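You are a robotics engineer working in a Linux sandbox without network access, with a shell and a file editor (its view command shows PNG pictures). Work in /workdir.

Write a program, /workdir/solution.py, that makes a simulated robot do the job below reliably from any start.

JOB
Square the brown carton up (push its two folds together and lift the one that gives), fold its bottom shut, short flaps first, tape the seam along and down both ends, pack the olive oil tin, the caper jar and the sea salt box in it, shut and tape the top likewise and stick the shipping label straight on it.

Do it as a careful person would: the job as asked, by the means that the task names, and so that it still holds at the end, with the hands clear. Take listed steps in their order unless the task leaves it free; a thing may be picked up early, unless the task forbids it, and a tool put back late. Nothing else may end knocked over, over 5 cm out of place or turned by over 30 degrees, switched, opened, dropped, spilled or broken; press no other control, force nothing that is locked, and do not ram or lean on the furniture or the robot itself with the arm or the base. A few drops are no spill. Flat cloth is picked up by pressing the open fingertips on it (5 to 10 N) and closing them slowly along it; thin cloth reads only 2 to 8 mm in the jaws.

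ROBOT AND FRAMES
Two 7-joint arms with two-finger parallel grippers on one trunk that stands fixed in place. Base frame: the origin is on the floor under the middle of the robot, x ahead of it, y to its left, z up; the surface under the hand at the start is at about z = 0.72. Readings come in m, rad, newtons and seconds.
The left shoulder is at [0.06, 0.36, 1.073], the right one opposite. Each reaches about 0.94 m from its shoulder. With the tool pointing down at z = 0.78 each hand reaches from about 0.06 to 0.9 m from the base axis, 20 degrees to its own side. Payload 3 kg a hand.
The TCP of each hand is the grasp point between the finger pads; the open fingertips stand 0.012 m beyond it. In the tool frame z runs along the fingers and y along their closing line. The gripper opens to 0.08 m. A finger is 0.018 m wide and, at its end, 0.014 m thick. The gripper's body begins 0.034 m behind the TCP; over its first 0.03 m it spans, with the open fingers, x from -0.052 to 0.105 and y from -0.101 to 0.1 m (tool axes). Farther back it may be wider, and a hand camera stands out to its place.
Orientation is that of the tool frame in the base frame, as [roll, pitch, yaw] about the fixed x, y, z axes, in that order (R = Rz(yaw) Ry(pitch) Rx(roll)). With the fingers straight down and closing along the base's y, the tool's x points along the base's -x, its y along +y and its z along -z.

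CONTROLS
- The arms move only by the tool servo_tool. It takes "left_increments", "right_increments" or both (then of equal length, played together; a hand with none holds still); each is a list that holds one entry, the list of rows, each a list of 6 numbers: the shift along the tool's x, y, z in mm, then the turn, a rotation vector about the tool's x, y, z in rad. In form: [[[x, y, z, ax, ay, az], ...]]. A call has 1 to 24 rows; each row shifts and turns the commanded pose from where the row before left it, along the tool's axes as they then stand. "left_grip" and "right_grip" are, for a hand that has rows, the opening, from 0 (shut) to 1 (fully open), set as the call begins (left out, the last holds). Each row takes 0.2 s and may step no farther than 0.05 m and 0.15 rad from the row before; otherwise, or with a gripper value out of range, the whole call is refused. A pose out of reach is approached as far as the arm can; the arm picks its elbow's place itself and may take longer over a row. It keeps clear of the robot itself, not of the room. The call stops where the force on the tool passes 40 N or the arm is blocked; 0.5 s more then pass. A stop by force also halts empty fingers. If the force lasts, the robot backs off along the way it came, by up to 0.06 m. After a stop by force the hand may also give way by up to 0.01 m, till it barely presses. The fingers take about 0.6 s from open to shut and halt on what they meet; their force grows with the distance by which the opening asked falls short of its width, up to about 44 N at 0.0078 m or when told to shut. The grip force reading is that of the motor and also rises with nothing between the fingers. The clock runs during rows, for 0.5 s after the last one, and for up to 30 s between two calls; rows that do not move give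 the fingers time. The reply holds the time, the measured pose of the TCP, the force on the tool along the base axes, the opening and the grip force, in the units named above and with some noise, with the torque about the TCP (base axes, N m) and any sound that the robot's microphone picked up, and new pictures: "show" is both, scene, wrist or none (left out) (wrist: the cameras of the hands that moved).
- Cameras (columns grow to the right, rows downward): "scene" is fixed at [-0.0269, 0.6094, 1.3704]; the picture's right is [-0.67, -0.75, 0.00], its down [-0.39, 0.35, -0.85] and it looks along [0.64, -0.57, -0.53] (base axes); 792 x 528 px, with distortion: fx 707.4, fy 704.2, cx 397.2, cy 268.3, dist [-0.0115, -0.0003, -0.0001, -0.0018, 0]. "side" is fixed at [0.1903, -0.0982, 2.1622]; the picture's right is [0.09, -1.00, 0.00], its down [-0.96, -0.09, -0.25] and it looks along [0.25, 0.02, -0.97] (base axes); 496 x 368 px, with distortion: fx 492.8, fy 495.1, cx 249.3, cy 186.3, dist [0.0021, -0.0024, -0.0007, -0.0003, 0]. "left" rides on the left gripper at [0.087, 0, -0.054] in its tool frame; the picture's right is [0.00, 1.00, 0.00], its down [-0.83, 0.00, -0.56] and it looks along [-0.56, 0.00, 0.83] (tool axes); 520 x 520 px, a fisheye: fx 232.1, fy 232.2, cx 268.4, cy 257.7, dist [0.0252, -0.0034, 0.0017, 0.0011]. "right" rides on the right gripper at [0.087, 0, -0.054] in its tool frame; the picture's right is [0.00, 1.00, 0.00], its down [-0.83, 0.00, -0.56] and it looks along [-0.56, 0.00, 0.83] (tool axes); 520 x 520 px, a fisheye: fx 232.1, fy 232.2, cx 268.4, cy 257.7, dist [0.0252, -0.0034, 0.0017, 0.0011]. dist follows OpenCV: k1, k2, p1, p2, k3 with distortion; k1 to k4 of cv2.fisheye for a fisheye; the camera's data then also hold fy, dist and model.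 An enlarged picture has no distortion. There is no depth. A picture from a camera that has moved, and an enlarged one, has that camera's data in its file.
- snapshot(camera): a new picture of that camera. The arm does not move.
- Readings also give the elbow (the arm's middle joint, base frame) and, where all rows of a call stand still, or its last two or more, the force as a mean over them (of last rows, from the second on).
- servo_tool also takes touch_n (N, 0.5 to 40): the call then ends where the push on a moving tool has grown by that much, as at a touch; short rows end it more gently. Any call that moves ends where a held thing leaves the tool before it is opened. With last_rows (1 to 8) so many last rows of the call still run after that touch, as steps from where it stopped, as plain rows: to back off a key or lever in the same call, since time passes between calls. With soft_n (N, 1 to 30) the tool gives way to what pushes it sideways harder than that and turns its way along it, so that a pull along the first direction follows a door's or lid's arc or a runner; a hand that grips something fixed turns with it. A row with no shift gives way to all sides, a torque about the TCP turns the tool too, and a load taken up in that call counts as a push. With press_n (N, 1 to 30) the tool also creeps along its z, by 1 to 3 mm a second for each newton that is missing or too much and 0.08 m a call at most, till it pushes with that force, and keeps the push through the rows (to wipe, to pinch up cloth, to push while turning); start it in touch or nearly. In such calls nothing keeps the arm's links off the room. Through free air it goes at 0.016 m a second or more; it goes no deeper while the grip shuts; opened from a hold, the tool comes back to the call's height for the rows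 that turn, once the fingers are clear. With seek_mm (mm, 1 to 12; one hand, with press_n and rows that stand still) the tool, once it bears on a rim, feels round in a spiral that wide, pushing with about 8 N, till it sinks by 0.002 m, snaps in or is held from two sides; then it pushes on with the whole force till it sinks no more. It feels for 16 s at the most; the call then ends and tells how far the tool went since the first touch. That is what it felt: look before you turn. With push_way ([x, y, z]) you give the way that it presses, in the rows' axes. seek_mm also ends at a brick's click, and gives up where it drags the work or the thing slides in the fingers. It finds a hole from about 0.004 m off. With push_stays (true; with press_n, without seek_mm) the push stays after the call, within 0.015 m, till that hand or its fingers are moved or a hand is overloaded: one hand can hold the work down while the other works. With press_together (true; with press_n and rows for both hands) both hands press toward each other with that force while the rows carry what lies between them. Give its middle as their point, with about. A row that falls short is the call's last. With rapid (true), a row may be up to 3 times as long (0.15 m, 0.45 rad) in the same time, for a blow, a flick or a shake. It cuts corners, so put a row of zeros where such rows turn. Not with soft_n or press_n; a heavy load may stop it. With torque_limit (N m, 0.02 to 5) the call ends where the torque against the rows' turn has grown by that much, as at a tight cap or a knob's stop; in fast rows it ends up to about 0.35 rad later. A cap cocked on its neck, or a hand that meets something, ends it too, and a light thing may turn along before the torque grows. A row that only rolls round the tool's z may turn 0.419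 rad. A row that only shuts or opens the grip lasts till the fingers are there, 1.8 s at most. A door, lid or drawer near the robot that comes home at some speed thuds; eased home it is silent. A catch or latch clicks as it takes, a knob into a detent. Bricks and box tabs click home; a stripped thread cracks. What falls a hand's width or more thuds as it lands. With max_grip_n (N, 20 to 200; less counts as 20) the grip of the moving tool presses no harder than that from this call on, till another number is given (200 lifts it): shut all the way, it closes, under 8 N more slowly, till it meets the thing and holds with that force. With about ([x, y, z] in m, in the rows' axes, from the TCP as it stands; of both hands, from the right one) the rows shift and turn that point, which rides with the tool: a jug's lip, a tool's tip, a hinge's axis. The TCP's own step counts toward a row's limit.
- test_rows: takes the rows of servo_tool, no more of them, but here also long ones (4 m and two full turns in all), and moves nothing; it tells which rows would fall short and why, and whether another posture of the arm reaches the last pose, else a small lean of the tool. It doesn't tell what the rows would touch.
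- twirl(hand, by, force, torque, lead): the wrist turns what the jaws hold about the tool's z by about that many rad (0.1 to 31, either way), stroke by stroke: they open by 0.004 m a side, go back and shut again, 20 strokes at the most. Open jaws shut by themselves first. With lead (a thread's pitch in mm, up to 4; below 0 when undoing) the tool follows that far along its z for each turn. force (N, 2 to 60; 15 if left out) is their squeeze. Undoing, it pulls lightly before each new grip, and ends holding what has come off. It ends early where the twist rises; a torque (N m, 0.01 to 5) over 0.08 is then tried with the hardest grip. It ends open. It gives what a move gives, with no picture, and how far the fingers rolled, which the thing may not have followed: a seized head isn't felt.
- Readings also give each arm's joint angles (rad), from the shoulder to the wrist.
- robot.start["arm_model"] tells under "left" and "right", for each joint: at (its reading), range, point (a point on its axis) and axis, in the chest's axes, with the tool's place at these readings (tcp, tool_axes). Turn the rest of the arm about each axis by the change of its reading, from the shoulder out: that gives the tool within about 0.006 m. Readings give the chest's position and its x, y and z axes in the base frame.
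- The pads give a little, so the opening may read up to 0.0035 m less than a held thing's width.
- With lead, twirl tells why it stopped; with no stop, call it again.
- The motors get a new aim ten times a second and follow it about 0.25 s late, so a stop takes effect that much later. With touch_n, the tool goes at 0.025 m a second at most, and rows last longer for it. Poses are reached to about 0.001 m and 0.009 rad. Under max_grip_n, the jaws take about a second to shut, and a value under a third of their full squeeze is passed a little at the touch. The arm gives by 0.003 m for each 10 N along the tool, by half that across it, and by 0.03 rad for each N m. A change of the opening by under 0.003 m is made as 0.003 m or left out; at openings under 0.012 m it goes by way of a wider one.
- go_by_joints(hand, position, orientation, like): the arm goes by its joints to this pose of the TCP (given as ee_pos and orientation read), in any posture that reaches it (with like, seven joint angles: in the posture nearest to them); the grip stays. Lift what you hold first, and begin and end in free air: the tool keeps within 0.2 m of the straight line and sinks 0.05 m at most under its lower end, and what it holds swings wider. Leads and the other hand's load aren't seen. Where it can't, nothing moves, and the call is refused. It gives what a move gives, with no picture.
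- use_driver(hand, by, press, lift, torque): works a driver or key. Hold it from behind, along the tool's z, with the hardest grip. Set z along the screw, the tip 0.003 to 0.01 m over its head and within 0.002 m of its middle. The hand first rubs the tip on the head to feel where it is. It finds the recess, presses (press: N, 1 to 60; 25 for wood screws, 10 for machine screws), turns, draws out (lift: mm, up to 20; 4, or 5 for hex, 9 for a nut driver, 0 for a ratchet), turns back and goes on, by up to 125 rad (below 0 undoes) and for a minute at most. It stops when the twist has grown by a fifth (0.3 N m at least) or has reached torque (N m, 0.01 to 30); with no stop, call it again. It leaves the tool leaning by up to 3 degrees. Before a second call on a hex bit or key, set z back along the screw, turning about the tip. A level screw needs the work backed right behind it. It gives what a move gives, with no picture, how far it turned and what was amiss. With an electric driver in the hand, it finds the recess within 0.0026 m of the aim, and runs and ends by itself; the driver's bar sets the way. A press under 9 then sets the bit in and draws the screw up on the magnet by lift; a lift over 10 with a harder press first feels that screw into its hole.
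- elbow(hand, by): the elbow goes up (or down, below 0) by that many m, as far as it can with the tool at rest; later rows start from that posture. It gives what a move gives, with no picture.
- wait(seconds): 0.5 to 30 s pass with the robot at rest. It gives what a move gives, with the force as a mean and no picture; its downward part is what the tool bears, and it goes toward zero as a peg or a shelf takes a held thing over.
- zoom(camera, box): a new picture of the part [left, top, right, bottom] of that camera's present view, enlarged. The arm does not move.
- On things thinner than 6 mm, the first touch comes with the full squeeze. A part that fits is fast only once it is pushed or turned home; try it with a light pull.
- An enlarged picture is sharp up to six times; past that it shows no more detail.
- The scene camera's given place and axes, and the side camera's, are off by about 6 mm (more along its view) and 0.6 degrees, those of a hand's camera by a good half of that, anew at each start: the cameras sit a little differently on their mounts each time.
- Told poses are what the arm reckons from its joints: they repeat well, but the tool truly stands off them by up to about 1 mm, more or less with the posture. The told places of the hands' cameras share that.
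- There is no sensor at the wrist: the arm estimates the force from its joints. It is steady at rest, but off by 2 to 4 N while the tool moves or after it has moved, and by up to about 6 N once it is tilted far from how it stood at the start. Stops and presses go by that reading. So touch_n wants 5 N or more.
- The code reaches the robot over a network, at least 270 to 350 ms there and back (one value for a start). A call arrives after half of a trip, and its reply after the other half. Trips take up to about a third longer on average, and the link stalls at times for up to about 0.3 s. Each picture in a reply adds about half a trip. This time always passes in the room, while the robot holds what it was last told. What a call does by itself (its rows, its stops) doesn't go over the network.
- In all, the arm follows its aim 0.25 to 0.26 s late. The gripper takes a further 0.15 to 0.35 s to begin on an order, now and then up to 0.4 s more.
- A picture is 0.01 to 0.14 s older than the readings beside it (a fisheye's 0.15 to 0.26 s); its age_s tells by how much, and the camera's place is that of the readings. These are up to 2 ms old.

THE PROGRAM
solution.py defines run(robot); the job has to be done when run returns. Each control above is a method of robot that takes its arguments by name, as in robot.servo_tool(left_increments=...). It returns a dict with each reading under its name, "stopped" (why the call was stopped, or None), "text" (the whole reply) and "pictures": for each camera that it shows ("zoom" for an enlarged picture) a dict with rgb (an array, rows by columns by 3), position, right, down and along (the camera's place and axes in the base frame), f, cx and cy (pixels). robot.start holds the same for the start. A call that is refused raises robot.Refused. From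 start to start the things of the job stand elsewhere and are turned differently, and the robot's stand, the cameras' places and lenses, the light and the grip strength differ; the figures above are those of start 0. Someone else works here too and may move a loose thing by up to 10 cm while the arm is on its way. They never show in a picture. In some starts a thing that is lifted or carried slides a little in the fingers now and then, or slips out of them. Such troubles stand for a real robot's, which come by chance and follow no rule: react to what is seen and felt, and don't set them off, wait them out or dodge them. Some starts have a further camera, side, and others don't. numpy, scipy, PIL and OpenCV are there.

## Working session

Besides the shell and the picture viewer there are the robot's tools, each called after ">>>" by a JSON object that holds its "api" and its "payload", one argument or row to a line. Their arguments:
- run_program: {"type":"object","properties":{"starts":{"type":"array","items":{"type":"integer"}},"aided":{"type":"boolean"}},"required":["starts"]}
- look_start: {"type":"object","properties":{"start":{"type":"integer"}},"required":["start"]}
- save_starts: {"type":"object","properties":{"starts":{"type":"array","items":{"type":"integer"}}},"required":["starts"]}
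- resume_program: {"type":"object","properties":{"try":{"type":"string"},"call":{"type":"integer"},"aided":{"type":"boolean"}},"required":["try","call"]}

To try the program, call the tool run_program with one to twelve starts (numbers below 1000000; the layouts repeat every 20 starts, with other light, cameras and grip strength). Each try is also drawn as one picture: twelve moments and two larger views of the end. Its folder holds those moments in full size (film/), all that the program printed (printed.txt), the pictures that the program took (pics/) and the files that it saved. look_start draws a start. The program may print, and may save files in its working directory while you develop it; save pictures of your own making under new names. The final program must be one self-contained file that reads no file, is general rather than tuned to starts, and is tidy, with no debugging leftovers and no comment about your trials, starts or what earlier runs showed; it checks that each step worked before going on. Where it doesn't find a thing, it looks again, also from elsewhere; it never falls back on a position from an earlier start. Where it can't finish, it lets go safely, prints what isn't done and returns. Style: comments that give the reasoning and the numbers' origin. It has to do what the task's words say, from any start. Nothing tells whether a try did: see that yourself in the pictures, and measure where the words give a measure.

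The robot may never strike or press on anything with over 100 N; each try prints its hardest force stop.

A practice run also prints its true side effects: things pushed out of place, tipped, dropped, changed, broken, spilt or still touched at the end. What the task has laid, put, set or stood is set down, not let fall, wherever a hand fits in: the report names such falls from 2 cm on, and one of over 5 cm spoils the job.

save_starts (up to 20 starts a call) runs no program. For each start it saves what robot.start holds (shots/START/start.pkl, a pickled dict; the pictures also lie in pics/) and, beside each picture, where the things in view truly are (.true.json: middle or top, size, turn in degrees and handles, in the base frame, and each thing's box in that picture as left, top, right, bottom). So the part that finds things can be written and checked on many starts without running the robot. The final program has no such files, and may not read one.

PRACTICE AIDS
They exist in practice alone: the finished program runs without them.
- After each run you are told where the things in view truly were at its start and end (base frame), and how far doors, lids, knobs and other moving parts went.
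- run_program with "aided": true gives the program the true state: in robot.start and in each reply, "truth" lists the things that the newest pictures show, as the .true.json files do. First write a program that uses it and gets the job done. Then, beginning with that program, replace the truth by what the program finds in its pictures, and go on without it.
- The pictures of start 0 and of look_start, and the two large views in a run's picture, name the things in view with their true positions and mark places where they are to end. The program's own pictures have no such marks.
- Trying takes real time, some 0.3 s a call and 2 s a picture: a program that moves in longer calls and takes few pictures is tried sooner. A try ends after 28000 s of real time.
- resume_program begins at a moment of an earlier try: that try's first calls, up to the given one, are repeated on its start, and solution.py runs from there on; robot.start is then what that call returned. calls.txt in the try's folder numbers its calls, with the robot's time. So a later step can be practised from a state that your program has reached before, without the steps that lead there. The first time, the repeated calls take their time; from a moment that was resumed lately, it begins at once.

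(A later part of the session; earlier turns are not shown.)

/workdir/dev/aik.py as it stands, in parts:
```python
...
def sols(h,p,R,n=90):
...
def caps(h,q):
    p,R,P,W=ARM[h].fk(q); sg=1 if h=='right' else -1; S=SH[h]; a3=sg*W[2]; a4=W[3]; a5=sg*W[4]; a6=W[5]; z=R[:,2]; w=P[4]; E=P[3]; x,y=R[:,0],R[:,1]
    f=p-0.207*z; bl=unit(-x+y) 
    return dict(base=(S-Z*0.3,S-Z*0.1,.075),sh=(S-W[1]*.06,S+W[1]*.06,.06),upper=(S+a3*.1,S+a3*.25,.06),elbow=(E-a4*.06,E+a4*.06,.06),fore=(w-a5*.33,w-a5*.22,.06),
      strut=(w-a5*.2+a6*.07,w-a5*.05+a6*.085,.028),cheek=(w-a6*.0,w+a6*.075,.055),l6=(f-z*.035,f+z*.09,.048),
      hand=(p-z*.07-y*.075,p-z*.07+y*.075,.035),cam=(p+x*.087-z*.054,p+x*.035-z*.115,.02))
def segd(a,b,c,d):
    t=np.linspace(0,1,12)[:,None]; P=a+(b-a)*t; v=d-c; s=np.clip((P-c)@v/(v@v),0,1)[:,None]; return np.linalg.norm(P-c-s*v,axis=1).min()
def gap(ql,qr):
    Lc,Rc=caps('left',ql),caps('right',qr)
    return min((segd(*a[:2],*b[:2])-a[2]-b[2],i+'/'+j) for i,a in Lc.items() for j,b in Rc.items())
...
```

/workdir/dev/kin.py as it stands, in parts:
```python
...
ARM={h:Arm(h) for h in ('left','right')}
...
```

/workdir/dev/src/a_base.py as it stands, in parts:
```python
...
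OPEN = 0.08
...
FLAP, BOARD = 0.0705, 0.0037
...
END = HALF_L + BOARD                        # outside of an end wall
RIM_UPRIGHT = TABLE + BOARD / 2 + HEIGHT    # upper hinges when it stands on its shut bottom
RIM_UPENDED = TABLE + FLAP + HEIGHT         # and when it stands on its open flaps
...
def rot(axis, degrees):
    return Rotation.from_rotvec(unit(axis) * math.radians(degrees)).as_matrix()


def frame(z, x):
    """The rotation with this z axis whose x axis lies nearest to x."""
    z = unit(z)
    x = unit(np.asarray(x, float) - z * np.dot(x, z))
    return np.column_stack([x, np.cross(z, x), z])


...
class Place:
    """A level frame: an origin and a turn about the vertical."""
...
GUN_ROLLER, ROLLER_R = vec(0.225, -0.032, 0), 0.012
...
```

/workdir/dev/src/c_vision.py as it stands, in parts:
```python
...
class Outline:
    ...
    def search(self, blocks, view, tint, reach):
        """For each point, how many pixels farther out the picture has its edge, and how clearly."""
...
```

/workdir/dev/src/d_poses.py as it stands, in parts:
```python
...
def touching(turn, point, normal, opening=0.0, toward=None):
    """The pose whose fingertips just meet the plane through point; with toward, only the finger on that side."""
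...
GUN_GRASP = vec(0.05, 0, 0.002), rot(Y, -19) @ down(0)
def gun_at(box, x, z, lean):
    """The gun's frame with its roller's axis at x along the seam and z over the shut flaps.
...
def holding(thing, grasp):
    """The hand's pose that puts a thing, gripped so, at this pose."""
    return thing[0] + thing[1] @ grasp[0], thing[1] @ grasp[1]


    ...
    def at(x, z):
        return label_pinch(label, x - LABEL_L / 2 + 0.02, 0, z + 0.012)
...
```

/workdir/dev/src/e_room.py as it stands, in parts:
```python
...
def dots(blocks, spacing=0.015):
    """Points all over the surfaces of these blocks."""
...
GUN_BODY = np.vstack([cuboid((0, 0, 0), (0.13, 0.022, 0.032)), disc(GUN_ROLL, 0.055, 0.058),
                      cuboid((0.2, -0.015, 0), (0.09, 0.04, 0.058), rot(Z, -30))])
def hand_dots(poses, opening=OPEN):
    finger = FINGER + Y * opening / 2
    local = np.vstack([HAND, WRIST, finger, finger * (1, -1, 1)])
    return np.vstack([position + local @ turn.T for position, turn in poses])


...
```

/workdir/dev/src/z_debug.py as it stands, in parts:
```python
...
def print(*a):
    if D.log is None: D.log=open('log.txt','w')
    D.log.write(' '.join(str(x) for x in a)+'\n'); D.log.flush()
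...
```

View /tmp/a.jpg

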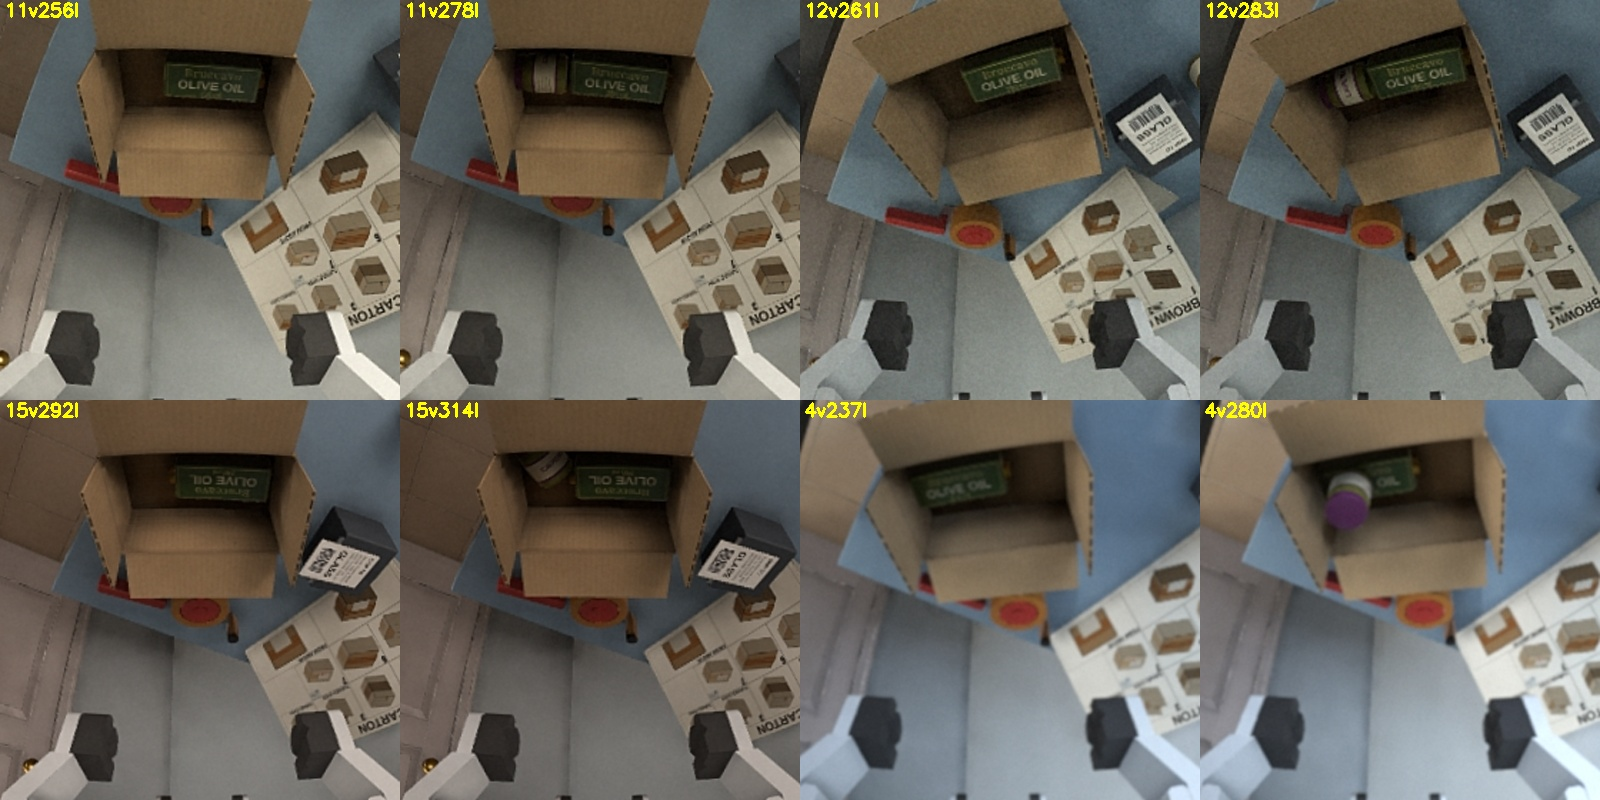

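```bash
cd /workdir; python3 - <<'E'
import re
s=open('dev/src/c_vision.py').read()
for n in ('refit','lies_in','find_good','spout_ahead','fit','best_fit'):
    m=re.search(r'^def '+n+r'\(.*?(?=^\S)',s+'\nX',re.S|re.M); print(m.group(0).rstrip()+'\n')
s=open('dev/src/d_poses.py').read()
for n in ('top_grip',):
    m=re.search(r'^def '+n+r'\(.*?(?=^\S)',s+'\nX',re.S|re.M); print(m.group(0).rstrip()+'\n')
E
grep -n "GOOD_TINTS =" -A3 dev/src/c_vision.py; grep -v ' see ' runs/074_start10/log.txt | cut -c1-150 | sed -n 1,60p
```

```text
def refit(model, place, tint, first, close):
    """The place from the view that found it and a close one; None if by the close one it is not there any more."""
    numbers, agree = fit(model, place.numbers, (0.005, 0.005, 4), [close], tint)
    if agree < 0.3 or Place(*numbers).apart(place) > 0.012:
        return None
    return Place(*fit(model, numbers, (0.005, 0.005, 4), [first, close], tint, reaches=(5, 3, 2, 2))[0], place.origin[2])

def lies_in(name, box, views):
    """Whether 3 square cm of a good's colour show through the carton's opening."""
    ticks = np.stack(np.meshgrid(np.arange(-HALF_L, HALF_L, GRID), np.arange(-HALF_W, HALF_W, GRID), 0), -1)[:, :, 0]
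    return any((view.sample(view.tint(name), box.spread(ticks))[0] > 0.5).sum() * GRID ** 2 > 0.0003 for view in views)

def find_good(name, views, on_table):
    size = GOODS[name]
    tries = []
    for view in views:
        for patch in patches(view, name, TABLE + size[2] - 0.004, close=0.016, least=0.001):
            x, y, yaw, length, width = rectangle(patch)
            if on_table(x, y):
                # The salt box's blue leaves out a white band along one side.
                sides = (-0.008, 0.008) if name == SALT else (0,)
                tries += [(good_model(name, size), Place(x, y, yaw).shifted(0, side).numbers) for side in sides]
    found = best_fit(tries, views, GOOD_TINTS[name], (0.01, 0.01, 10), 0.35)
    return found and Place(*found[0])

def spout_ahead(tin, views):
    """The tin's place turned so that its x points to the brass spout, if a view shows that."""
    ends = np.array([[tin.at(s * x, y, 0.024) for x in np.arange(0.063, 0.075, 0.001) for y in np.linspace(-0.006, 0.006, 5)]
                     for s in (1, -1)])
    ahead, behind = sum(view.sample(view.tint('brass'), ends)[0].mean(1) for view in views)
    return tin.shifted(0, 0, 180 * (behind > ahead + 0.03))

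def fit(model, guess, spread, views, tint, calibrate=False, reaches=(12, 8, 5, 3, 2, 2)):
    """Pull the model's edges onto those in the pictures; returns its numbers and the share that agree.

    spread is how far each number may be from the guess. With calibrate, the
    mounts of the cameras are fitted too (told to be off by about 3 mm and 0.35 degrees).
    """
    eyes = list(dict.fromkeys(view.eye for view in views)) if calibrate else []
    count = len(guess)
    prior = np.concatenate([guess, np.zeros(6 * len(eyes))])
    scale = np.concatenate([spread, np.tile([0.003] * 3 + [0.005] * 3, len(eyes))])
    numbers = np.concatenate([guess, *(eye.mount for eye in eyes)]).astype(float)
    agree = 0.0
    for reach in reaches:
        blocks = model(numbers[:count])
        nudged = [model(numbers[:count] + step * 1e-3) for step in np.diag(spread)]
        slopes, misses, weights = [], [], []
        for view in views:
            outline = Outline(blocks, view)
            if not len(outline.index):
                continue
            miss, weight = outline.search(blocks, view, tint, reach)
            points, out = outline.points(blocks), outline.out / outline.pixel[:, None]
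            slope = np.zeros((len(points), len(numbers)))
            slope[:, :count] = np.stack([((outline.points(b) - points) * out).sum(1) * 1e3 for b in nudged], 1)
            if calibrate:
                k = count + 6 * eyes.index(view.eye)
                lever = np.cross(points - view.position, out)
                slope[:, k:k + 6] = -np.hstack([out @ view.axes, lever @ view.axes]) * scale[k:k + 6]
            slopes, misses, weights = slopes + [slope], misses + [miss], weights + [weight]
        if not slopes:
            return numbers[:count], 0.0
        slope, miss, weight = np.vstack(slopes), np.concatenate(misses), np.concatenate(weights)
        step = np.zeros(len(numbers))
        for tolerance in (reach, reach / 2, reach / 3, reach / 3):
            # Neighbouring points err together, so each counts for a quarter.
            robust = weight / (1 + ((miss - slope @ step) / tolerance) ** 2) ** 2 / 4
            step = np.linalg.solve(slope.T @ (slope * robust[:, None]) + np.eye(len(step)),
                                   slope.T @ (miss * robust) + (prior - numbers) / scale)
        numbers += step * scale
        agree = float(np.mean((abs(miss - slope @ step) < 1.3) & (weight > 0.2)))
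        for k, eye in enumerate(eyes):
            eye.mount = numbers[count + 6 * k:count + 6 * k + 6].copy()
        for view in views:
            view.settle()
    return numbers[:count], agree

def best_fit(tries, views, tint, spread, least):
    """Of several (model, guess) pairs the fit that agrees best, as (numbers, model), or None."""
    results = [(*fit(model, guess, spread, views, tint), model) for model, guess in tries]
    numbers, agree, model = max(results, key=lambda result: result[1], default=(None, 0, None))
    return (numbers, model) if agree > least else None

def top_grip(place, z, lean, roll=0):
    """The fingertips at the height z over a place, closing across its x, the camera toward +x."""
    turn = place.axes @ rot(X, roll) @ rot(Y, lean) @ frame(-Z, X)
    return place.level(z).origin - turn[:, 2] * TIP, turn

11:GOOD_TINTS = {TIN: TIN, JAR: JAR, SALT: (SALT, 'white')}
12-
13-
14-def ramp(value, middle, width):
[0] finding the things #1 t1
  find_gun gun (361,-404,13.7) e(1.0,-1.3,0.7)
  find_label bel (607,-15,4.9) e(-0.2,-1.3,-0.1)
  find_good tin (324,197,-57.0) e(6.7,0.2,1.0)
  find_good jar (516,249,-90.0) e(-0.7,-2.5,0.0)
  find_good box (533,126,-39.8) e(-1.2,0.6,0.2)
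  plan_bottom (425,-114,47.8)  0.1s
  plan_top (397,-92,52.3)  0.5s
  plan_short_flaps (385,-114,80.0)  0.1s
  plan_clamping (425,-114,0.0)  0.0s
  cal e(0.3,-0.9,-0.1)max1.3 dyaw0.0  ['(-0.8,-2.1,7.0,-3.4,-1.9,-2.9)', '(3.6,1.6,2.6,-1.8,5.6,0.4)'] (370,-23,-7.0)
[1] squaring the carton #8 t12
  plan_squaring (415,22,-7.0) ['olive oil tin', 'sea salt box'] 6.1s
  find_good tin (321,199,-55.7) e(3.2,-1.5,2.3)
  plan_pick (180, 0, 0)  0.0s
  plan_parking (291,219,-123.7)  10.8s
  refit v016l None  a0.29 d2.2
squaring the carton: the olive oil tin has been moved
  TROUBLE1 #16 square:1696 slide_flat:1675 cleared:1580 <genexpr>:1580 set_aside:1641 take:1604 
  plan_squaring (415,22,-7.0) ['olive oil tin', 'sea salt box'] 5.8s
  find_good tin (321,199,-56.6) e(3.0,-1.2,1.4)
  plan_pick (180, 0, 0)  0.0s
  plan_parking (276,234,-102.6)  9.6s
  refit v037l (320,198,-57.7) e(4.0,-2.4,0.3) a0.39 d2.8
  refit v039l (320,198,-56.5) e(4.0,-2.4,1.5) a0.49 d1.1
  #45 servo left hand out of reach, approached as far as the arm can: row 1 (row 1: joint 2, 4 at its end (1 is at the shoulder); short by 0.008 m and
squaring the carton: a pose was out of reach
  TROUBLE2 #45 square:1696 slide_flat:1675 cleared:1580 <genexpr>:1580 set_aside:1642 put:1627 move:354 
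  plan_squaring (415,22,-7.0) ['olive oil tin', 'sea salt box'] 5.9s
  find_good tin (318,199,-57.3) e(2.4,-1.1,-0.3)
  plan_pick (180, 0, 0)  0.0s
  plan_parking (276,234,-103.3)  9.6s
  refit v071l (318,198,-57.1) e(2.6,-2.0,-0.1) a0.41 d3.8
  refit v073l (318,198,-56.2) e(3.1,-2.1,0.8) a0.56 d1.2
  #79 servo left hand out of reach, approached as far as the arm can: row 2 (row 2: joint 2, 4 at its end (1 is at the shoulder); short by 0.015 m and
squaring the carton: a pose was out of reach
  TROUBLE3 #79 square:1696 slide_flat:1675 cleared:1580 <genexpr>:1580 set_aside:1642 put:1627 move:354 
  plan_squaring (415,22,-7.0) ['olive oil tin', 'sea salt box'] 5.4s
  find_good tin (317,197,-56.6) e(2.9,-0.2,0.4)
  plan_pick (180, 0, 0)  0.0s
  plan_parking (276,234,-102.6)  9.7s
  refit v105l (316,196,-57.0) e(2.9,-1.7,0.0) a0.37 d2.7
  refit v107l (316,195,-56.3) e(3.7,-1.9,0.7) a0.56 d1.2
  #113 servo left hand out of reach, approached as far as the arm can: row 1 (row 1: joint 2, 4 at its end (1 is at the shoulder); short by 0.008 m an
squaring the carton: a pose was out of reach
  TROUBLE4 #113 square:1696 slide_flat:1675 cleared:1580 <genexpr>:1580 set_aside:1642 put:1627 move:354 
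FAILED #123 Trouble('squaring the carton failed 4 times')
run:2266 do:1417 
```

```bash
cd /workdir; cat > dev/Q <<'E'
#!/usr/bin/env python3
"""Q run start from to [L|R]: readings"""
import sys,re
r,s,a,b=sys.argv[1:5]; h=sys.argv[5] if len(sys.argv)>5 else 'L'
for l in open(f'/workdir/runs/{int(r):03d}_start{s}/q.txt'):
    n=int(l.split()[0])
    if int(a)<=n<=int(b):
        head,rest=l.split(' L(',1); L,R=rest.split(' R(')
        print(head,'('+(L if h=='L' else R).strip())
E
chmod +x dev/Q; dev/Q 74 15 303 309; dev/Q 74 14 316 320; dev/Q 74 8 315 320;  dev/Q 74 8 148 154 R; dev/Q 74 2 128 131 R; dev/Q 74 10 38 46; grep -h 'plan_bottom' runs/074_start{2,8,15}/log.txt
```

```text
303 711 servo (680,98,782) F(-2,1,3) o49.6 q(0.1,0.8,0.3,1.7,0.1,0.6,-1.7)
304 712 servo (680,98,810) F(-1,-0,-3) o49.6 q(0.1,0.7,0.3,1.7,0.1,0.7,-1.6)
305 714 servo (681,99,979) F(-1,-1,-4) o49.6 q(0.1,0.5,0.3,1.7,0.2,1.0,-1.6)
306 718 servo (460,-217,979) F(-2,0,-4) o49.6 q(0.5,0.6,0.5,1.5,-0.0,1.1,-1.6)
307 721 servo (461,-217,848) F(-4,-0,-4) o49.6 q(0.6,0.8,0.4,1.6,-0.1,0.9,-1.6)
308 724 servo (452,-223,815) F(-3,-1,-2) o49.6 q(0.6,0.9,0.4,1.5,-0.1,0.8,-1.6)
309 726 servo (453,-222,815) F(-3,-0,-2) o59.6 q(0.6,0.9,0.4,1.5,-0.1,0.8,-1.6)
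316 709 servo (297,-55,980) F(-1,-2,-2) o49.1 q(1.1,-0.1,-0.1,2.5,0.3,0.6,-1.1)
317 713 servo (453,-249,980) F(-1,-2,-1) o49.1 q(1.0,0.7,-0.1,1.4,0.4,1.2,-1.8)
318 715 servo (452,-249,849) F(1,-0,-1) o49.1 q(1.0,0.8,-0.1,1.4,0.4,1.0,-1.9)
319 719 servo (444,-256,815) F(-2,-3,-1) o49.3 q(1.0,0.9,-0.1,1.4,0.5,0.9,-1.9)
320 720 servo (444,-255,815) F(-1,-2,1) o59.4 q(1.0,0.9,-0.1,1.4,0.5,0.9,-1.9)
315 727 servo (726,140,980) F(2,-0,-2) o49.4 q(0.0,0.6,0.3,1.5,0.1,1.1,-1.6)
316 731 servo (377,-131,978) F(2,0,-1) o49.4 q(0.3,0.2,0.6,2.1,0.2,0.8,-1.4)
317 733 servo (378,-131,847) F(2,0,-0) o49.4 q(0.4,0.5,0.5,2.1,0.1,0.5,-1.4)
318 736 servo (373,-135,828) F(-0,0,0) o49.4 q(0.5,0.5,0.5,2.1,0.0,0.5,-1.4)
319 738 servo (373,-135,828) F(-0,0,2) o59.3 q(0.4,0.5,0.5,2.1,0.0,0.5,-1.4)
320 740 servo (380,-127,867) F(1,-0,-0) o59.3 q(0.4,0.5,0.6,2.1,0.1,0.5,-1.4)
148 346 servo (445,-437,1051) F(-1,-0,-7) o22.0 q(0.5,-0.8,-0.8,2.7,-0.5,0.8,-0.4)
150 352 servo (631,-145,1164) F(1,-1,-4) o22.0 q(0.5,0.7,-0.8,1.2,1.4,2.4,1.1)
151 355 servo (660,-19,1060) F(2,-1,-4) o22.0 q(0.4,1.0,-0.3,0.8,1.3,2.1,1.5)
152 357 servo (654,-22,1000) F(2,-0,-5) o22.0 q(0.3,1.0,-0.2,0.9,1.2,2.1,1.4)
153 360 servo (640,-34,1001) F(7,4,-6) o22.4 q(0.4,0.9,-0.2,1.1,1.2,2.0,1.3)
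154 365 servo (600,-68,1076) F(1,0,-6) o22.0 q(0.4,0.6,-0.2,1.4,1.1,2.0,1.1)
128 272 servo (602,-394,1050) F(-0,2,-4) o22.0 q(0.1,-0.1,-0.2,2.4,0.1,0.6,-0.4)
130 279 servo (662,-107,1149) F(0,5,-3) o22.0 q(0.1,0.7,-0.0,1.1,1.1,2.1,1.4)
131 281 servo (692,-36,1068) F(1,5,-2) o22.0 q(0.2,1.2,0.1,0.5,1.1,2.1,1.7)
38 100 servo (321,198,785) F(-0,1,1) o74.1 q(-0.8,-1.0,1.9,2.8,1.6,0.9,-1.5)
40 103 servo (321,198,757) F(-0,1,0) o74.1 q(-0.9,-1.0,2.0,2.8,1.7,0.9,-1.5)
41 105 servo (321,198,757) F(-1,1,1) o53.8 q(-0.9,-1.0,2.0,2.8,1.7,0.9,-1.5)
42 107 servo (321,198,787) F(0,0,-4) o53.8 q(-0.8,-1.0,1.9,2.8,1.6,0.9,-1.4)
43 109 servo (321,198,920) F(-1,1,-4) o53.8 q(-0.5,-1.1,1.3,2.9,1.1,1.2,-1.2)
44 112 servo (277,234,920) F(-0,-0,-3) o53.8 q(-0.5,-1.7,1.3,3.0,1.4,1.7,-2.2)
45 114 servo (278,233,913) F(0,0,-3) o53.8 q(-0.5,-1.7,1.4,3.0,1.4,1.7,-2.1)
  plan_bottom (500,-169,35.2)  0.0s
  plan_bottom (500,-169,35.2)  0.0s
  plan_bottom (473,-181,39.1)  0.0s
  plan_bottom (473,-181,39.1)  0.0s
  plan_bottom (504,-207,33.4)  0.0s
  plan_bottom (504,-207,33.4)  0.0s
```

```bash
cd /workdir; ls runs/074_start8 | grep -v '^v\|^y\|^state' ; cat runs/074_start8/printed.txt | tail -5 | cut -c1-300; grep -h "leant" runs/*/log.txt | cut -c1-120 | sort | uniq -c | sort -rn | head; grep -l "leant" runs/*/log.txt; sed -n 1,60p dev/aik.py; sed -n '/^def gun_at/,/^def label_pinch/p' dev/src/d_poses.py; grep -n "GUN_GRASP =" -B4 -A3 dev/src/d_poses.py
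```

```text
calls.txt
film
film.png
fits.txt
log.txt
pics
printed.txt
q.txt
solution.py
z_left.png
z_right.png
z_scene.png
      1   #152 servo the right upper arm leant on something, up to 21 N
      1   #115 servo the right forearm leant on something, up to 5 N
      1     ['the right upper arm leant on something, up to 7 N']
      1     ['the right upper arm leant on something, up to 11 N']
      1     ['the right upper arm leant on something, up to 10 N']
      1     ['the right upper arm leant on something, up to 10 N', 'heard: rip']
runs/039_start5/log.txt
runs/068_start2/log.txt
runs/074_start8/log.txt
"""analytic IK (all postures) + capsule model, physical Franka conventions inside; q in reading conventions outside"""
from kin import *
print=builtins.print
SH={'right':A(0.06,-0.36,1.073),'left':A(0.06,0.36,1.073)}
def nrm(v): return v/np.linalg.norm(v,axis=-1,keepdims=True)
def dot(a,b): return (a*b).sum(-1)
def ang(a,b,ax): return np.arctan2(dot(np.cross(a,b),ax),dot(a,b))
LIM=ARM['right'].lim
L1=np.hypot(.316,.0825); L2=np.hypot(.384,.0825); B1=np.arctan2(.0825,.316); B2=np.arctan2(.0825,.384)
def sols(h,p,R,n=90):
    sg=1 if h=='right' else -1; lim=ARM[h].lim
    q7=np.linspace(lim[6,0],lim[6,1],n); z=R[:,2]; S=SH[h]
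    th=-sg*q7
    x6=(-R[:,0])*np.cos(th)[:,None]+np.cross(z,-R[:,0])*np.sin(th)[:,None]   # from wrist point to flange axis
    Pw=p-0.207*z-0.088*x6; a6=np.cross(x6,z)
    d=np.linalg.norm(Pw-S,axis=1); u=(Pw-S)/d[:,None]
    with np.errstate(invalid='ignore'):
        gw=np.arccos((d*d+L2*L2-L1*L1)/(2*d*L2)); gs=np.arccos((d*d+L1*L1-L2*L2)/(2*d*L1))
        g=gw+B2; up_=u-a6*dot(u,a6)[:,None]; m=np.linalg.norm(up_,axis=1); up_/=m[:,None]; e=np.arccos(np.cos(g)/m)
    out=[]
    for s in (1,-1):
        a5=up_*np.cos(e)[:,None]+s*np.cross(a6,up_)*np.sin(e)[:,None]
        v=-nrm(a5-u*dot(a5,u)[:,None]); a4=np.cross(v,u)
        t=gs+B1; a3=u*np.cos(t)[:,None]+v*np.sin(t)[:,None]; El=S+L1*(u*np.cos(gs)[:,None]+v*np.sin(gs)[:,None])
        q4=t+g; q6=ang(a5,np.broadcast_to(z,a5.shape),a6); q6=(q6+1.8)%(2*np.pi)-1.8; q5=ang(a4,a6,a5)
        for s2 in (1,-1):
            q2=s2*np.arccos(a3[:,2]); q1=np.arctan2(s2*a3[:,1],s2*a3[:,0]); a2=np.c_[-np.sin(q1),np.cos(q1),0*q1]; q3=ang(a2,a4,a3)
            q=np.c_[sg*q1,q2,sg*q3,q4,sg*q5,q6,q7]; out.append(np.c_[q,El])
    o=np.vstack(out); o=o[~np.isnan(o).any(1)]
    mg=np.minimum(o[:,:7]-lim[:,0],lim[:,1]-o[:,:7]).min(1)
    return o[mg>0,:7],o[mg>0,7:],mg[mg>0]
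def caps(h,q):
    p,R,P,W=ARM[h].fk(q); sg=1 if h=='right' else -1; S=SH[h]; a3=sg*W[2]; a4=W[3]; a5=sg*W[4]; a6=W[5]; z=R[:,2]; w=P[4]; E=P[3]; x,y=R[:,0],R[:,1]
    f=p-0.207*z; bl=unit(-x+y) 
    return dict(base=(S-Z*0.3,S-Z*0.1,.075),sh=(S-W[1]*.06,S+W[1]*.06,.06),upper=(S+a3*.1,S+a3*.25,.06),elbow=(E-a4*.06,E+a4*.06,.06),fore=(w-a5*.33,w-a5*.22,.06),
      strut=(w-a5*.2+a6*.07,w-a5*.05+a6*.085,.028),cheek=(w-a6*.0,w+a6*.075,.055),l6=(f-z*.035,f+z*.09,.048),
      hand=(p-z*.07-y*.075,p-z*.07+y*.075,.035),cam=(p+x*.087-z*.054,p+x*.035-z*.115,.02))
def segd(a,b,c,d):
    t=np.linspace(0,1,12)[:,None]; P=a+(b-a)*t; v=d-c; s=np.clip((P-c)@v/(v@v),0,1)[:,None]; return np.linalg.norm(P-c-s*v,axis=1).min()
def gap(ql,qr):
    Lc,Rc=caps('left',ql),caps('right',qr)
    return min((segd(*a[:2],*b[:2])-a[2]-b[2],i+'/'+j) for i,a in Lc.items() for j,b in Rc.items())
def selfgap(h,q):
    c=caps(h,q); return min((segd(*c[i][:2],*c[j][:2])-c[i][2]-c[j][2],i+'/'+j) for i in ('cheek','l6','hand','cam') for j in ('base','sh','upper'))
def best(h,p,R):
    q,E,m=sols(h,p,R)
    if not len(q): return None,-1
    i=np.argmax(E[:,2]+np.minimum(m,0.25)*0.5-0.002*np.abs(q[:,[0,2,4]]).sum(1)); return q[i],m[i]
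if __name__=='__main__':
    for h in ARM:
        a=ARM[h]; p,R=a.fk(a.at)[:2]; q,E,m=sols(h,p,R,400); i=np.abs(q-a.at).sum(1).argmin(); print(q[i],a.at,len(q))
        q0=np.array([.3,.5,.4,2.2,.9,1.3,-.5]); p,R=a.fk(q0)[:2]; q,E,m=sols(h,p,R,400); i=np.abs(q-q0).sum(1).argmin(); print(q[i])
def gun_at(box, x, z, lean):
    """The gun's frame with its roller's axis at x along the seam and z over the shut flaps.

    At lean 0 its nose points straight down; a greater lean tips the handle toward the robot.
    """
    axes = box.axes @ rot(Y, -lean) @ np.column_stack([-Z, X, -Y])
    return box.at(x, 0, BOARD + z) - axes @ GUN_ROLLER, axes


def holding(thing, grasp):
    """The hand's pose that puts a thing, gripped so, at this pose."""
    return thing[0] + thing[1] @ grasp[0], thing[1] @ grasp[1]


def top_grip(place, z, lean, roll=0):
    """The fingertips at the height z over a place, closing across its x, the camera toward +x."""
    turn = place.axes @ rot(X, roll) @ rot(Y, lean) @ frame(-Z, X)
    return place.level(z).origin - turn[:, 2] * TIP, turn


def label_pinch(place, x, y, z, pitch=35):
198-
199-# The gun is taken where its handle ends at the roll, as near its centre of weight
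200-# as the fingers get. That leaves 0.2 N m, which a weak grip does not hold, so the hand
201-# leans back till the camera's housing lies on the handle's end and stops it from tipping.
202:GUN_GRASP = vec(0.05, 0, 0.002), rot(Y, -19) @ down(0)
203-
204-
205-def gun_at(box, x, z, lean):
```

```bash
cd /workdir/dev; ./Q 74 8 150 154 L; grep -n "leant" -B3 ../runs/068_start2/log.txt | cut -c1-150; cat > t20.py <<'E'
from aik import *
import re,glob
def rows(run):
    for l in open(f'/workdir/runs/{run}/q.txt'):
        q=re.findall(r'q\(([^)]*)\)',l); yield int(l.split()[0]),[np.array([float(x) for x in s.split(',')]) for s in q]
for n,(ql,qr) in rows('074_start8'):
    if 149<=n<=154:
        Lc,Rc=caps('left',ql),caps('right',qr)
        g=sorted((round(segd(*a[:2],*b[:2])-a[2]-b[2],3),i+'/'+j) for i,a in Lc.items() for j,b in Rc.items())[:4]
        print(n,g,{k:np.round((Rc[k][0]+Rc[k][1])/2,2).tolist() for k in ('upper','elbow','fore','cheek')})
E
python3 t20.py; sed -n '150,154p' ../runs/074_start8/calls.txt | cut -c1-200; ls ../runs/074_start8/film
```

```text
150 352 servo (433,-204,909) F(2,-3,15) o79.8 q(1.0,0.5,0.0,1.9,-1.3,0.6,-1.2)
151 355 servo (433,-204,909) F(2,-3,15) o79.8 q(1.0,0.5,0.0,1.9,-1.3,0.6,-1.2)
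152 357 servo (432,-204,909) F(1,-3,13) o79.8 q(1.0,0.5,0.0,1.9,-1.3,0.6,-1.2)
153 360 servo (432,-204,908) F(0,-3,13) o79.8 q(1.0,0.5,0.0,1.9,-1.3,0.6,-1.2)
154 365 servo (432,-204,909) F(1,-3,13) o79.8 q(1.0,0.5,0.0,1.9,-1.3,0.6,-1.2)
38-  #110 see (500,-243,34.9) d(1,-11) (2,90,90,90,90) a0.75 e(-0.4,1.6,0.0)max2.4 dyaw0.9 kbf=90 fbf=90 ftf=4 lbf=90 lw=88 rbf=90
39-  find_gun gun (554,-404,11.4) e(1.4,1.4,0.4)
40-  refit v114r (554,-404,11.4) e(1.9,1.3,0.4)
41:  #115 servo the right forearm leant on something, up to 5 N
150 [(np.float64(0.067), 'cheek/elbow'), (np.float64(0.071), 'l6/elbow'), (np.float64(0.081), 'strut/elbow'), (np.float64(0.118), 'l6/upper')] {'upper': [0.16, -0.31, 1.21], 'elbow': [0.31, -0.29, 1.28], 'fore': [0.43, -0.28, 1.33], 'cheek': [0.7, -0.33, 1.33]}
151 [(np.float64(-0.015), 'cheek/elbow'), (np.float64(-0.013), 'l6/elbow'), (np.float64(0.022), 'strut/elbow'), (np.float64(0.033), 'cheek/fore')] {'upper': [0.2, -0.3, 1.17], 'elbow': [0.35, -0.26, 1.18], 'fore': [0.47, -0.22, 1.23], 'cheek': [0.74, -0.15, 1.21]}
152 [(np.float64(-0.003), 'cheek/elbow'), (np.float64(0.002), 'l6/elbow'), (np.float64(0.037), 'strut/elbow'), (np.float64(0.052), 'cheek/fore')] {'upper': [0.2, -0.32, 1.17], 'elbow': [0.36, -0.28, 1.18], 'fore': [0.49, -0.25, 1.22], 'cheek': [0.75, -0.2, 1.16]}
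153 [(np.float64(0.006), 'cheek/elbow'), (np.float64(0.011), 'l6/elbow'), (np.float64(0.027), 'strut/elbow'), (np.float64(0.037), 'cheek/fore')] {'upper': [0.19, -0.31, 1.18], 'elbow': [0.34, -0.26, 1.21], 'fore': [0.47, -0.22, 1.24], 'cheek': [0.72, -0.15, 1.16]}
154 [(np.float64(0.087), 'cheek/hand'), (np.float64(0.092), 'cheek/fore'), (np.float64(0.095), 'l6/elbow'), (np.float64(0.096), 'strut/elbow')] {'upper': [0.15, -0.32, 1.22], 'elbow': [0.29, -0.28, 1.29], 'fore': [0.42, -0.25, 1.32], 'cheek': [0.68, -0.18, 1.24]}
150 352.3 s servo_tool
151 355.2 s servo_tool
152 356.9 s servo_tool
153 359.6 s servo_tool
154 365.2 s servo_tool
00_0s.png
01_52s.png
02_87s.png
03_141s.png
04_210s.png
05_299s.png
06_410s.png
07_550s.png
08_721s.png
09_841s.png
10_916s.png
11_921s.png
```

```bash
cd /workdir/dev; sed -n '/^def long_press/,/^def splaying/p' src/d_poses.py; cat > t21.py <<'E'
from aik import *
import re,glob,os
for d in sorted(glob.glob('/workdir/runs/07[04]_*')):
    L=open(d+'/log.txt').read()
    st=re.findall(r'plan_bottom (\(.*?\))',L)
    out=[]
    for l in open(d+'/q.txt'):
        q=re.findall(r'q\(([^)]*)\)',l); ql,qr=[np.array([float(x) for x in s.split(',')]) for s in q]
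        o=re.findall(r' o([\d.]+)',l)
        if 21<float(o[1])<24 and float(o[0])>70:
            g=gap(ql,qr)
            if g[0]<0.03: out.append(f"#{l.split()[0]} {g[0]*1000:.0f} {g[1]} q2={qr[1]} q3={qr[2]} q4={qr[3]} Lq5={ql[4]}")
    if st:
        x,y,w=eval(st[-1]); print(os.path.basename(d),st[-1],'d%.0f'%np.hypot(x-60,y+360),out[:3])
E
python3 t21.py
```

```text
def long_press(box, s, bend, lift=0.0):
    """The fingers' ends on a long flap.

    A push from the side would slide the empty carton, so there they bear on the
    flap's top edge from above and hold it by friction. The two hands lean
    apart, the left one less: its wrist would pass through straight and flip.
    """
    hinge, normal, way = long_flap(box, s, bend)
    lean = np.interp(bend, [0, 25, 38, 80], [20, 28, 28, 30] if s > 0 else [20, 35, 42, 58])
    turn = leaning(box, s, lean)
    empty = box.origin[2] > RIM_UPRIGHT + 0.01
    if empty and bend + lean < 90:
        depth = np.interp(bend, [15, 40, 70], [0.005, 0.003, 0.001])
        return hinge + normal * BOARD + way * FLAP + turn @ vec(0.003, 0, -TIP) + Z * (lift - depth), turn
    reach = np.interp(bend + lean, [90, 115], [0.066, 0.056]) if empty else 0.056
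    position = touching(turn, hinge + normal * BOARD + way * reach, normal)[0]
    return position + normal * (lift if bend < 45 else 0) + Z * (lift - np.interp(bend, [70, 90], [0.001, 0.002])), turn


def hold_short(box, z, x=0.0, tilt=0.0):
    """The open left hand with a finger on each short flap, close to the left long flap."""
    return touching(box.axes @ rot(X, -8) @ rot(Y, tilt) @ frame(-Z, Y), box.at(x, 0.028, z), Z, OPEN)


def hold_long(box, z):
    """The open left hand with a finger on each long flap, leaning away from the right arm's way."""
    return touching(box.axes @ rot(Z, -48) @ rot(Y, -42) @ frame(-Z, X), box.at(-0.04, 0, BOARD + z), Z, OPEN)


def hold_side(box, z):
    """The open left hand on the left rim, clear of the tape."""
    return touching(leaning(box, 1, 35), box.at(0, 0.055, BOARD + z), Z, OPEN)


def at_wall(box, s, gap, lean, opening, x=0.0, z=-0.025):
    return touching(leaning(box, s, lean), box.at(x, s * (HALF_W + BOARD + gap), z), s * box.y, opening)


def nudging(box, s, gap):
    return at_wall(box, s, gap, 30 if box.origin[2] > RIM_UPRIGHT + 0.01 else 15, OPEN)


def clamping(box, s, gap):
    """Nearly level, so that the fingers' ends bear on the wall: their sides are too smooth to hold it."""
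    return at_wall(box, s, gap, 82, 0.05, x=-0.055, z=-0.02)


def splaying(box, s, bend, away=0.0):
070_start1 (472,-206,38.4) d440 []
070_start10 (425,-114,47.8) d440 []
070_start11 (472,-206,38.4) d440 []
070_start12 (473,-181,39.1) d450 []
070_start13 (472,-206,38.4) d440 ['#127 12 hand/cheek q2=0.6 q3=0.5 q4=2.4 Lq5=-1.1', '#128 17 hand/cheek q2=0.5 q3=0.4 q4=2.4 Lq5=-1.1', '#194 -15 cheek/elbow q2=0.9 q3=0.1 q4=1.0 Lq5=-1.2']
070_start3 (472,-206,38.4) d440 ['#216 16 cheek/elbow q2=1.0 q3=0.3 q4=1.1 Lq5=-1.2', '#220 4 cam/hand q2=0.4 q3=0.4 q4=1.8 Lq5=-1.1', '#278 16 cheek/elbow q2=1.0 q3=0.3 q4=1.1 Lq5=-1.2']
070_start4 (452,-138,43.3) d450 ['#196 14 cheek/elbow q2=1.0 q3=0.1 q4=1.0 Lq5=-1.3', '#281 20 hand/cheek q2=0.6 q3=0.3 q4=2.5 Lq5=-1.3', '#282 17 hand/cheek q2=0.5 q3=0.3 q4=2.5 Lq5=-1.3']
070_start5 (472,-206,38.4) d440 ['#146 15 cheek/elbow q2=0.9 q3=0.2 q4=1.0 Lq5=-1.2', '#147 15 cheek/elbow q2=0.9 q3=0.2 q4=1.1 Lq5=-1.2', '#374 13 cheek/cam q2=0.4 q3=0.2 q4=1.9 Lq5=-1.9']
070_start6 (466,-144,41.0) d460 ['#159 -21 cheek/elbow q2=1.0 q3=0.2 q4=0.9 Lq5=-1.3', '#160 -21 cheek/elbow q2=1.0 q3=0.2 q4=1.0 Lq5=-1.3', '#161 -4 cheek/elbow q2=0.9 q3=0.2 q4=1.1 Lq5=-1.3']
070_start7 (472,-206,38.4) d440 []
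070_start8 (473,-181,39.1) d450 []
070_start9 (472,-206,38.4) d440 []
074_start0 (460,-133,42.0) d460 ['#141 13 hand/cheek q2=0.7 q3=0.8 q4=2.5 Lq5=-1.3', '#142 3 hand/cheek q2=0.5 q3=0.7 q4=2.5 Lq5=-1.3', '#146 23 cheek/elbow q2=1.0 q3=0.1 q4=0.9 Lq5=-1.3']
074_start10 (425,-114,47.8) d440 []
074_start11 (472,-206,38.4) d440 ['#132 23 cheek/elbow q2=1.0 q3=0.2 q4=0.9 Lq5=-1.2', '#133 -4 cheek/elbow q2=1.0 q3=0.2 q4=1.0 Lq5=-1.2']
074_start12 (473,-181,39.1) d450 ['#148 21 hand/cheek q2=0.5 q3=-0.1 q4=2.4 Lq5=-1.3', '#149 14 hand/cheek q2=0.4 q3=-0.1 q4=2.5 Lq5=-1.3', '#153 27 cheek/elbow q2=1.0 q3=0.2 q4=0.9 Lq5=-1.3']
074_start14 (472,-206,38.4) d440 ['#127 30 hand/cheek q2=0.3 q3=0.1 q4=2.6 Lq5=-1.1']
074_start15 (504,-207,33.4) d470 ['#112 12 hand/cheek q2=0.6 q3=0.3 q4=2.4 Lq5=-1.2', '#113 28 hand/cheek q2=0.5 q3=0.3 q4=2.4 Lq5=-1.2', '#117 16 cheek/elbow q2=1.2 q3=0.3 q4=0.4 Lq5=-1.2']
074_start2 (500,-169,35.2) d480 ['#126 9 hand/cheek q2=0.6 q3=0.3 q4=2.3 Lq5=-1.3', '#127 -10 hand/cheek q2=0.5 q3=0.2 q4=2.4 Lq5=-1.3', '#131 -16 l6/elbow q2=1.2 q3=0.1 q4=0.5 Lq5=-1.3']
074_start3 (472,-206,38.4) d440 []
074_start4 (452,-138,43.3) d450 ['#127 19 cam/cheek q2=0.4 q3=0.3 q4=2.5 Lq5=-1.3', '#132 13 cheek/elbow q2=0.9 q3=0.1 q4=1.1 Lq5=-1.3']
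074_start7 (472,-206,38.4) d440 []
074_start8 (473,-181,39.1) d450 ['#151 -15 cheek/elbow q2=1.0 q3=-0.3 q4=0.8 Lq5=-1.3', '#152 -3 cheek/elbow q2=1.0 q3=-0.2 q4=0.9 Lq5=-1.3', '#153 6 cheek/elbow q2=0.9 q3=-0.2 q4=1.1 Lq5=-1.3']
074_start9 (472,-206,38.4) d440 ['#151 -5 cheek/elbow q2=1.0 q3=0.3 q4=0.9 Lq5=-1.2', '#152 -5 cheek/elbow q2=1.0 q3=0.3 q4=1.0 Lq5=-1.2']
```

```bash
cd /workdir/dev; cat > t22.py <<'E'
import aik,glob,numpy as np,itertools
S={}; exec(''.join(open(f).read() for f in sorted(glob.glob('src/[a-e]_*.py'))),S); globals().update(S)
def near(h,pose,q0,w=(1,1,3,1,1,1,1)):
    q,E,m=aik.sols(h,*pose,240)
    if not len(q): return None
    return q[(np.abs(q-q0)*w).sum(1).argmin()]
def hold(box,z,sw,ln,x=-0.04): return touching(box.axes @ rot(Z, -sw) @ rot(Y, -ln) @ frame(-Z, X), box.at(x, 0, BOARD + z), Z, OPEN)
gunpts=dots(GUN_BODY,0.01)
r=ROLLER_R
for sw,ln in ((48,42),(56,42),(62,42),(68,42),(62,48),(68,48)):
  print(sw,ln,end=': ')
  for st in ((473,-181,39.1),(472,-206,38.4),(500,-169,35.2),(425,-114,47.8),(479,-281,32)):
    res=[]
    for rim in (RIM_UPENDED,RIM_UPRIGHT):
        box=Place(st[0]/1e3,st[1]/1e3,st[2],rim); L=hold(box,-0.008,sw,ln); ql=near('left',L,np.array([1,.5,0,1.9,-1.3,.6,-1.2]))
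        gs=[]
        for spot in ((END+0.024,0.02,-22),(END+r+0.012,-0.04,-25),(END,r,-20)):
            qr=near('right',holding(gun_at(box,*spot),GUN_GRASP),np.array([.2,1,.2,1,1.1,2.1,1.5]))
            gs.append(aik.gap(ql,qr)[0] if qr is not None else -9)
        o,A=gun_at(box,0.05,r-0.004,-5); P=np.vstack([o+gunpts@A.T,hand_dots([holding((o,A),GUN_GRASP)],0.022)]); H=hand_dots([L])
        g=np.linalg.norm(P[:,None]-H[None],axis=2).min()
        res.append(f'{min(gs)*1000:.0f}/{g*1000:.0f}')
    print(res,'q6=%.1f q5=%.1f'%(ql[5],ql[4]),end=' ')
  print()
E
python3 t22.py
```

```text
48 42: ['15/23', '16/23'] q6=0.5 q5=-1.4 ['10/23', '17/23'] q6=0.6 q5=-1.3 ['2/23', '-3/23'] q6=0.4 q5=-1.4 ['7/23', '14/23'] q6=0.6 q5=-1.4 ['20/23', '34/23'] q6=0.6 q5=-1.3 
56 42: ['29/19', '26/19'] q6=0.3 q5=-1.4 ['24/19', '25/19'] q6=0.4 q5=-1.4 ['15/19', '7/19'] q6=0.5 q5=-1.7 ['17/19', '19/19'] q6=0.5 q5=-1.5 ['36/19', '45/19'] q6=0.4 q5=-1.3 
62 42: ['39/16', '28/16'] q6=0.4 q5=-1.6 ['33/16', '30/16'] q6=0.3 q5=-1.5 ['25/16', '12/16'] q6=0.3 q5=-1.7 ['23/16', '23/16'] q6=0.6 q5=-1.7 ['50/16', '54/16'] q6=0.3 q5=-1.3 
68 42: ['48/15', '33/15'] q6=0.3 q5=-1.8 ['42/15', '35/15'] q6=0.3 q5=-1.7 ['35/15', '16/15'] q6=0.2 q5=-1.9 ['31/15', '25/15'] q6=0.4 q5=-1.8 ['59/15', '61/15'] q6=0.3 q5=-1.5 
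62 48: ['18/16', '16/16'] q6=0.4 q5=-1.8 ['16/16', '18/16'] q6=0.4 q5=-1.8 ['12/16', '-13/16'] q6=0.4 q5=-2.0 ['13/16', '21/16'] q6=0.6 q5=-1.8 ['30/16', '38/16'] q6=0.4 q5=-1.7 
68 48: ['23/15', '19/15'] q6=0.4 q5=-2.0 ['21/15', '21/15'] q6=0.4 q5=-1.9 ['18/15', '-13/15'] q6=0.3 q5=-2.1 ['17/15', '24/15'] q6=0.5 q5=-1.9 ['40/15', '40/15'] q6=0.3 q5=-1.7 
```

```bash
cd /workdir/dev; sed -i 's/for sw,ln in ((48,42).*:$/for sw,ln in ((48,36),(56,36),(62,36),(56,30),(62,30),(68,36),(68,30)):/' t22.py; python3 t22.py; python3 -c "
from aik import *
print(ARM['left'].lim.round(2).tolist())"
```

```text
48 36: ['18/22', '31/22'] q6=0.5 q5=-1.2 ['16/22', '30/22'] q6=0.5 q5=-1.2 ['-15/22', '-10/22'] q6=0.4 q5=-1.3 ['22/22', '25/22'] q6=0.6 q5=-1.2 ['21/22', '46/22'] q6=0.5 q5=-1.0 
56 36: ['28/19', '42/19'] q6=0.4 q5=-1.3 ['24/19', '43/19'] q6=0.4 q5=-1.2 ['-0/19', '4/19'] q6=0.3 q5=-1.4 ['33/19', '31/19'] q6=0.5 q5=-1.4 ['25/19', '61/19'] q6=0.4 q5=-1.1 
62 36: ['36/16', '51/16'] q6=0.3 q5=-1.3 ['31/16', '52/16'] q6=0.3 q5=-1.3 ['10/16', '14/16'] q6=0.2 q5=-1.4 ['41/16', '37/16'] q6=0.3 q5=-1.4 ['30/16', '64/16'] q6=0.3 q5=-1.1 
56 30: ['7/19', '33/19'] q6=0.4 q5=-1.0 ['2/19', '33/19'] q6=0.4 q5=-1.0 ['-14/19', '-12/19'] q6=0.3 q5=-1.1 ['21/19', '50/19'] q6=0.4 q5=-1.2 ['3/19', '39/19'] q6=0.4 q5=-0.8 
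62 30: ['16/16', '39/16'] q6=0.3 q5=-1.1 ['9/16', '37/16'] q6=0.3 q5=-1.0 ['-3/16', '-2/16'] q6=0.2 q5=-1.1 ['29/16', '56/16'] q6=0.4 q5=-1.2 ['8/16', '42/16'] q6=0.4 q5=-0.8 
68 36: ['45/15', '58/15'] q6=0.3 q5=-1.5 ['38/15', '61/15'] q6=0.2 q5=-1.3 ['20/15', '24/15'] q6=0.1 q5=-1.4 ['50/15', '40/15'] q6=0.2 q5=-1.5 ['35/15', '67/15'] q6=0.3 q5=-1.1 
68 30: ['24/11', '45/11'] q6=0.2 q5=-1.1 ['16/11', '42/11'] q6=0.3 q5=-1.0 ['6/11', '8/11'] q6=0.2 q5=-1.1 ['36/11', '61/11'] q6=0.3 q5=-1.3 ['13/11', '45/11'] q6=0.3 q5=-0.8 
[[-2.86, 2.86], [-1.73, 1.73], [-2.86, 2.86], [0.1, 3.04], [-2.86, 2.86], [-0.58, 3.12], [-3.65, 2.08]]
```

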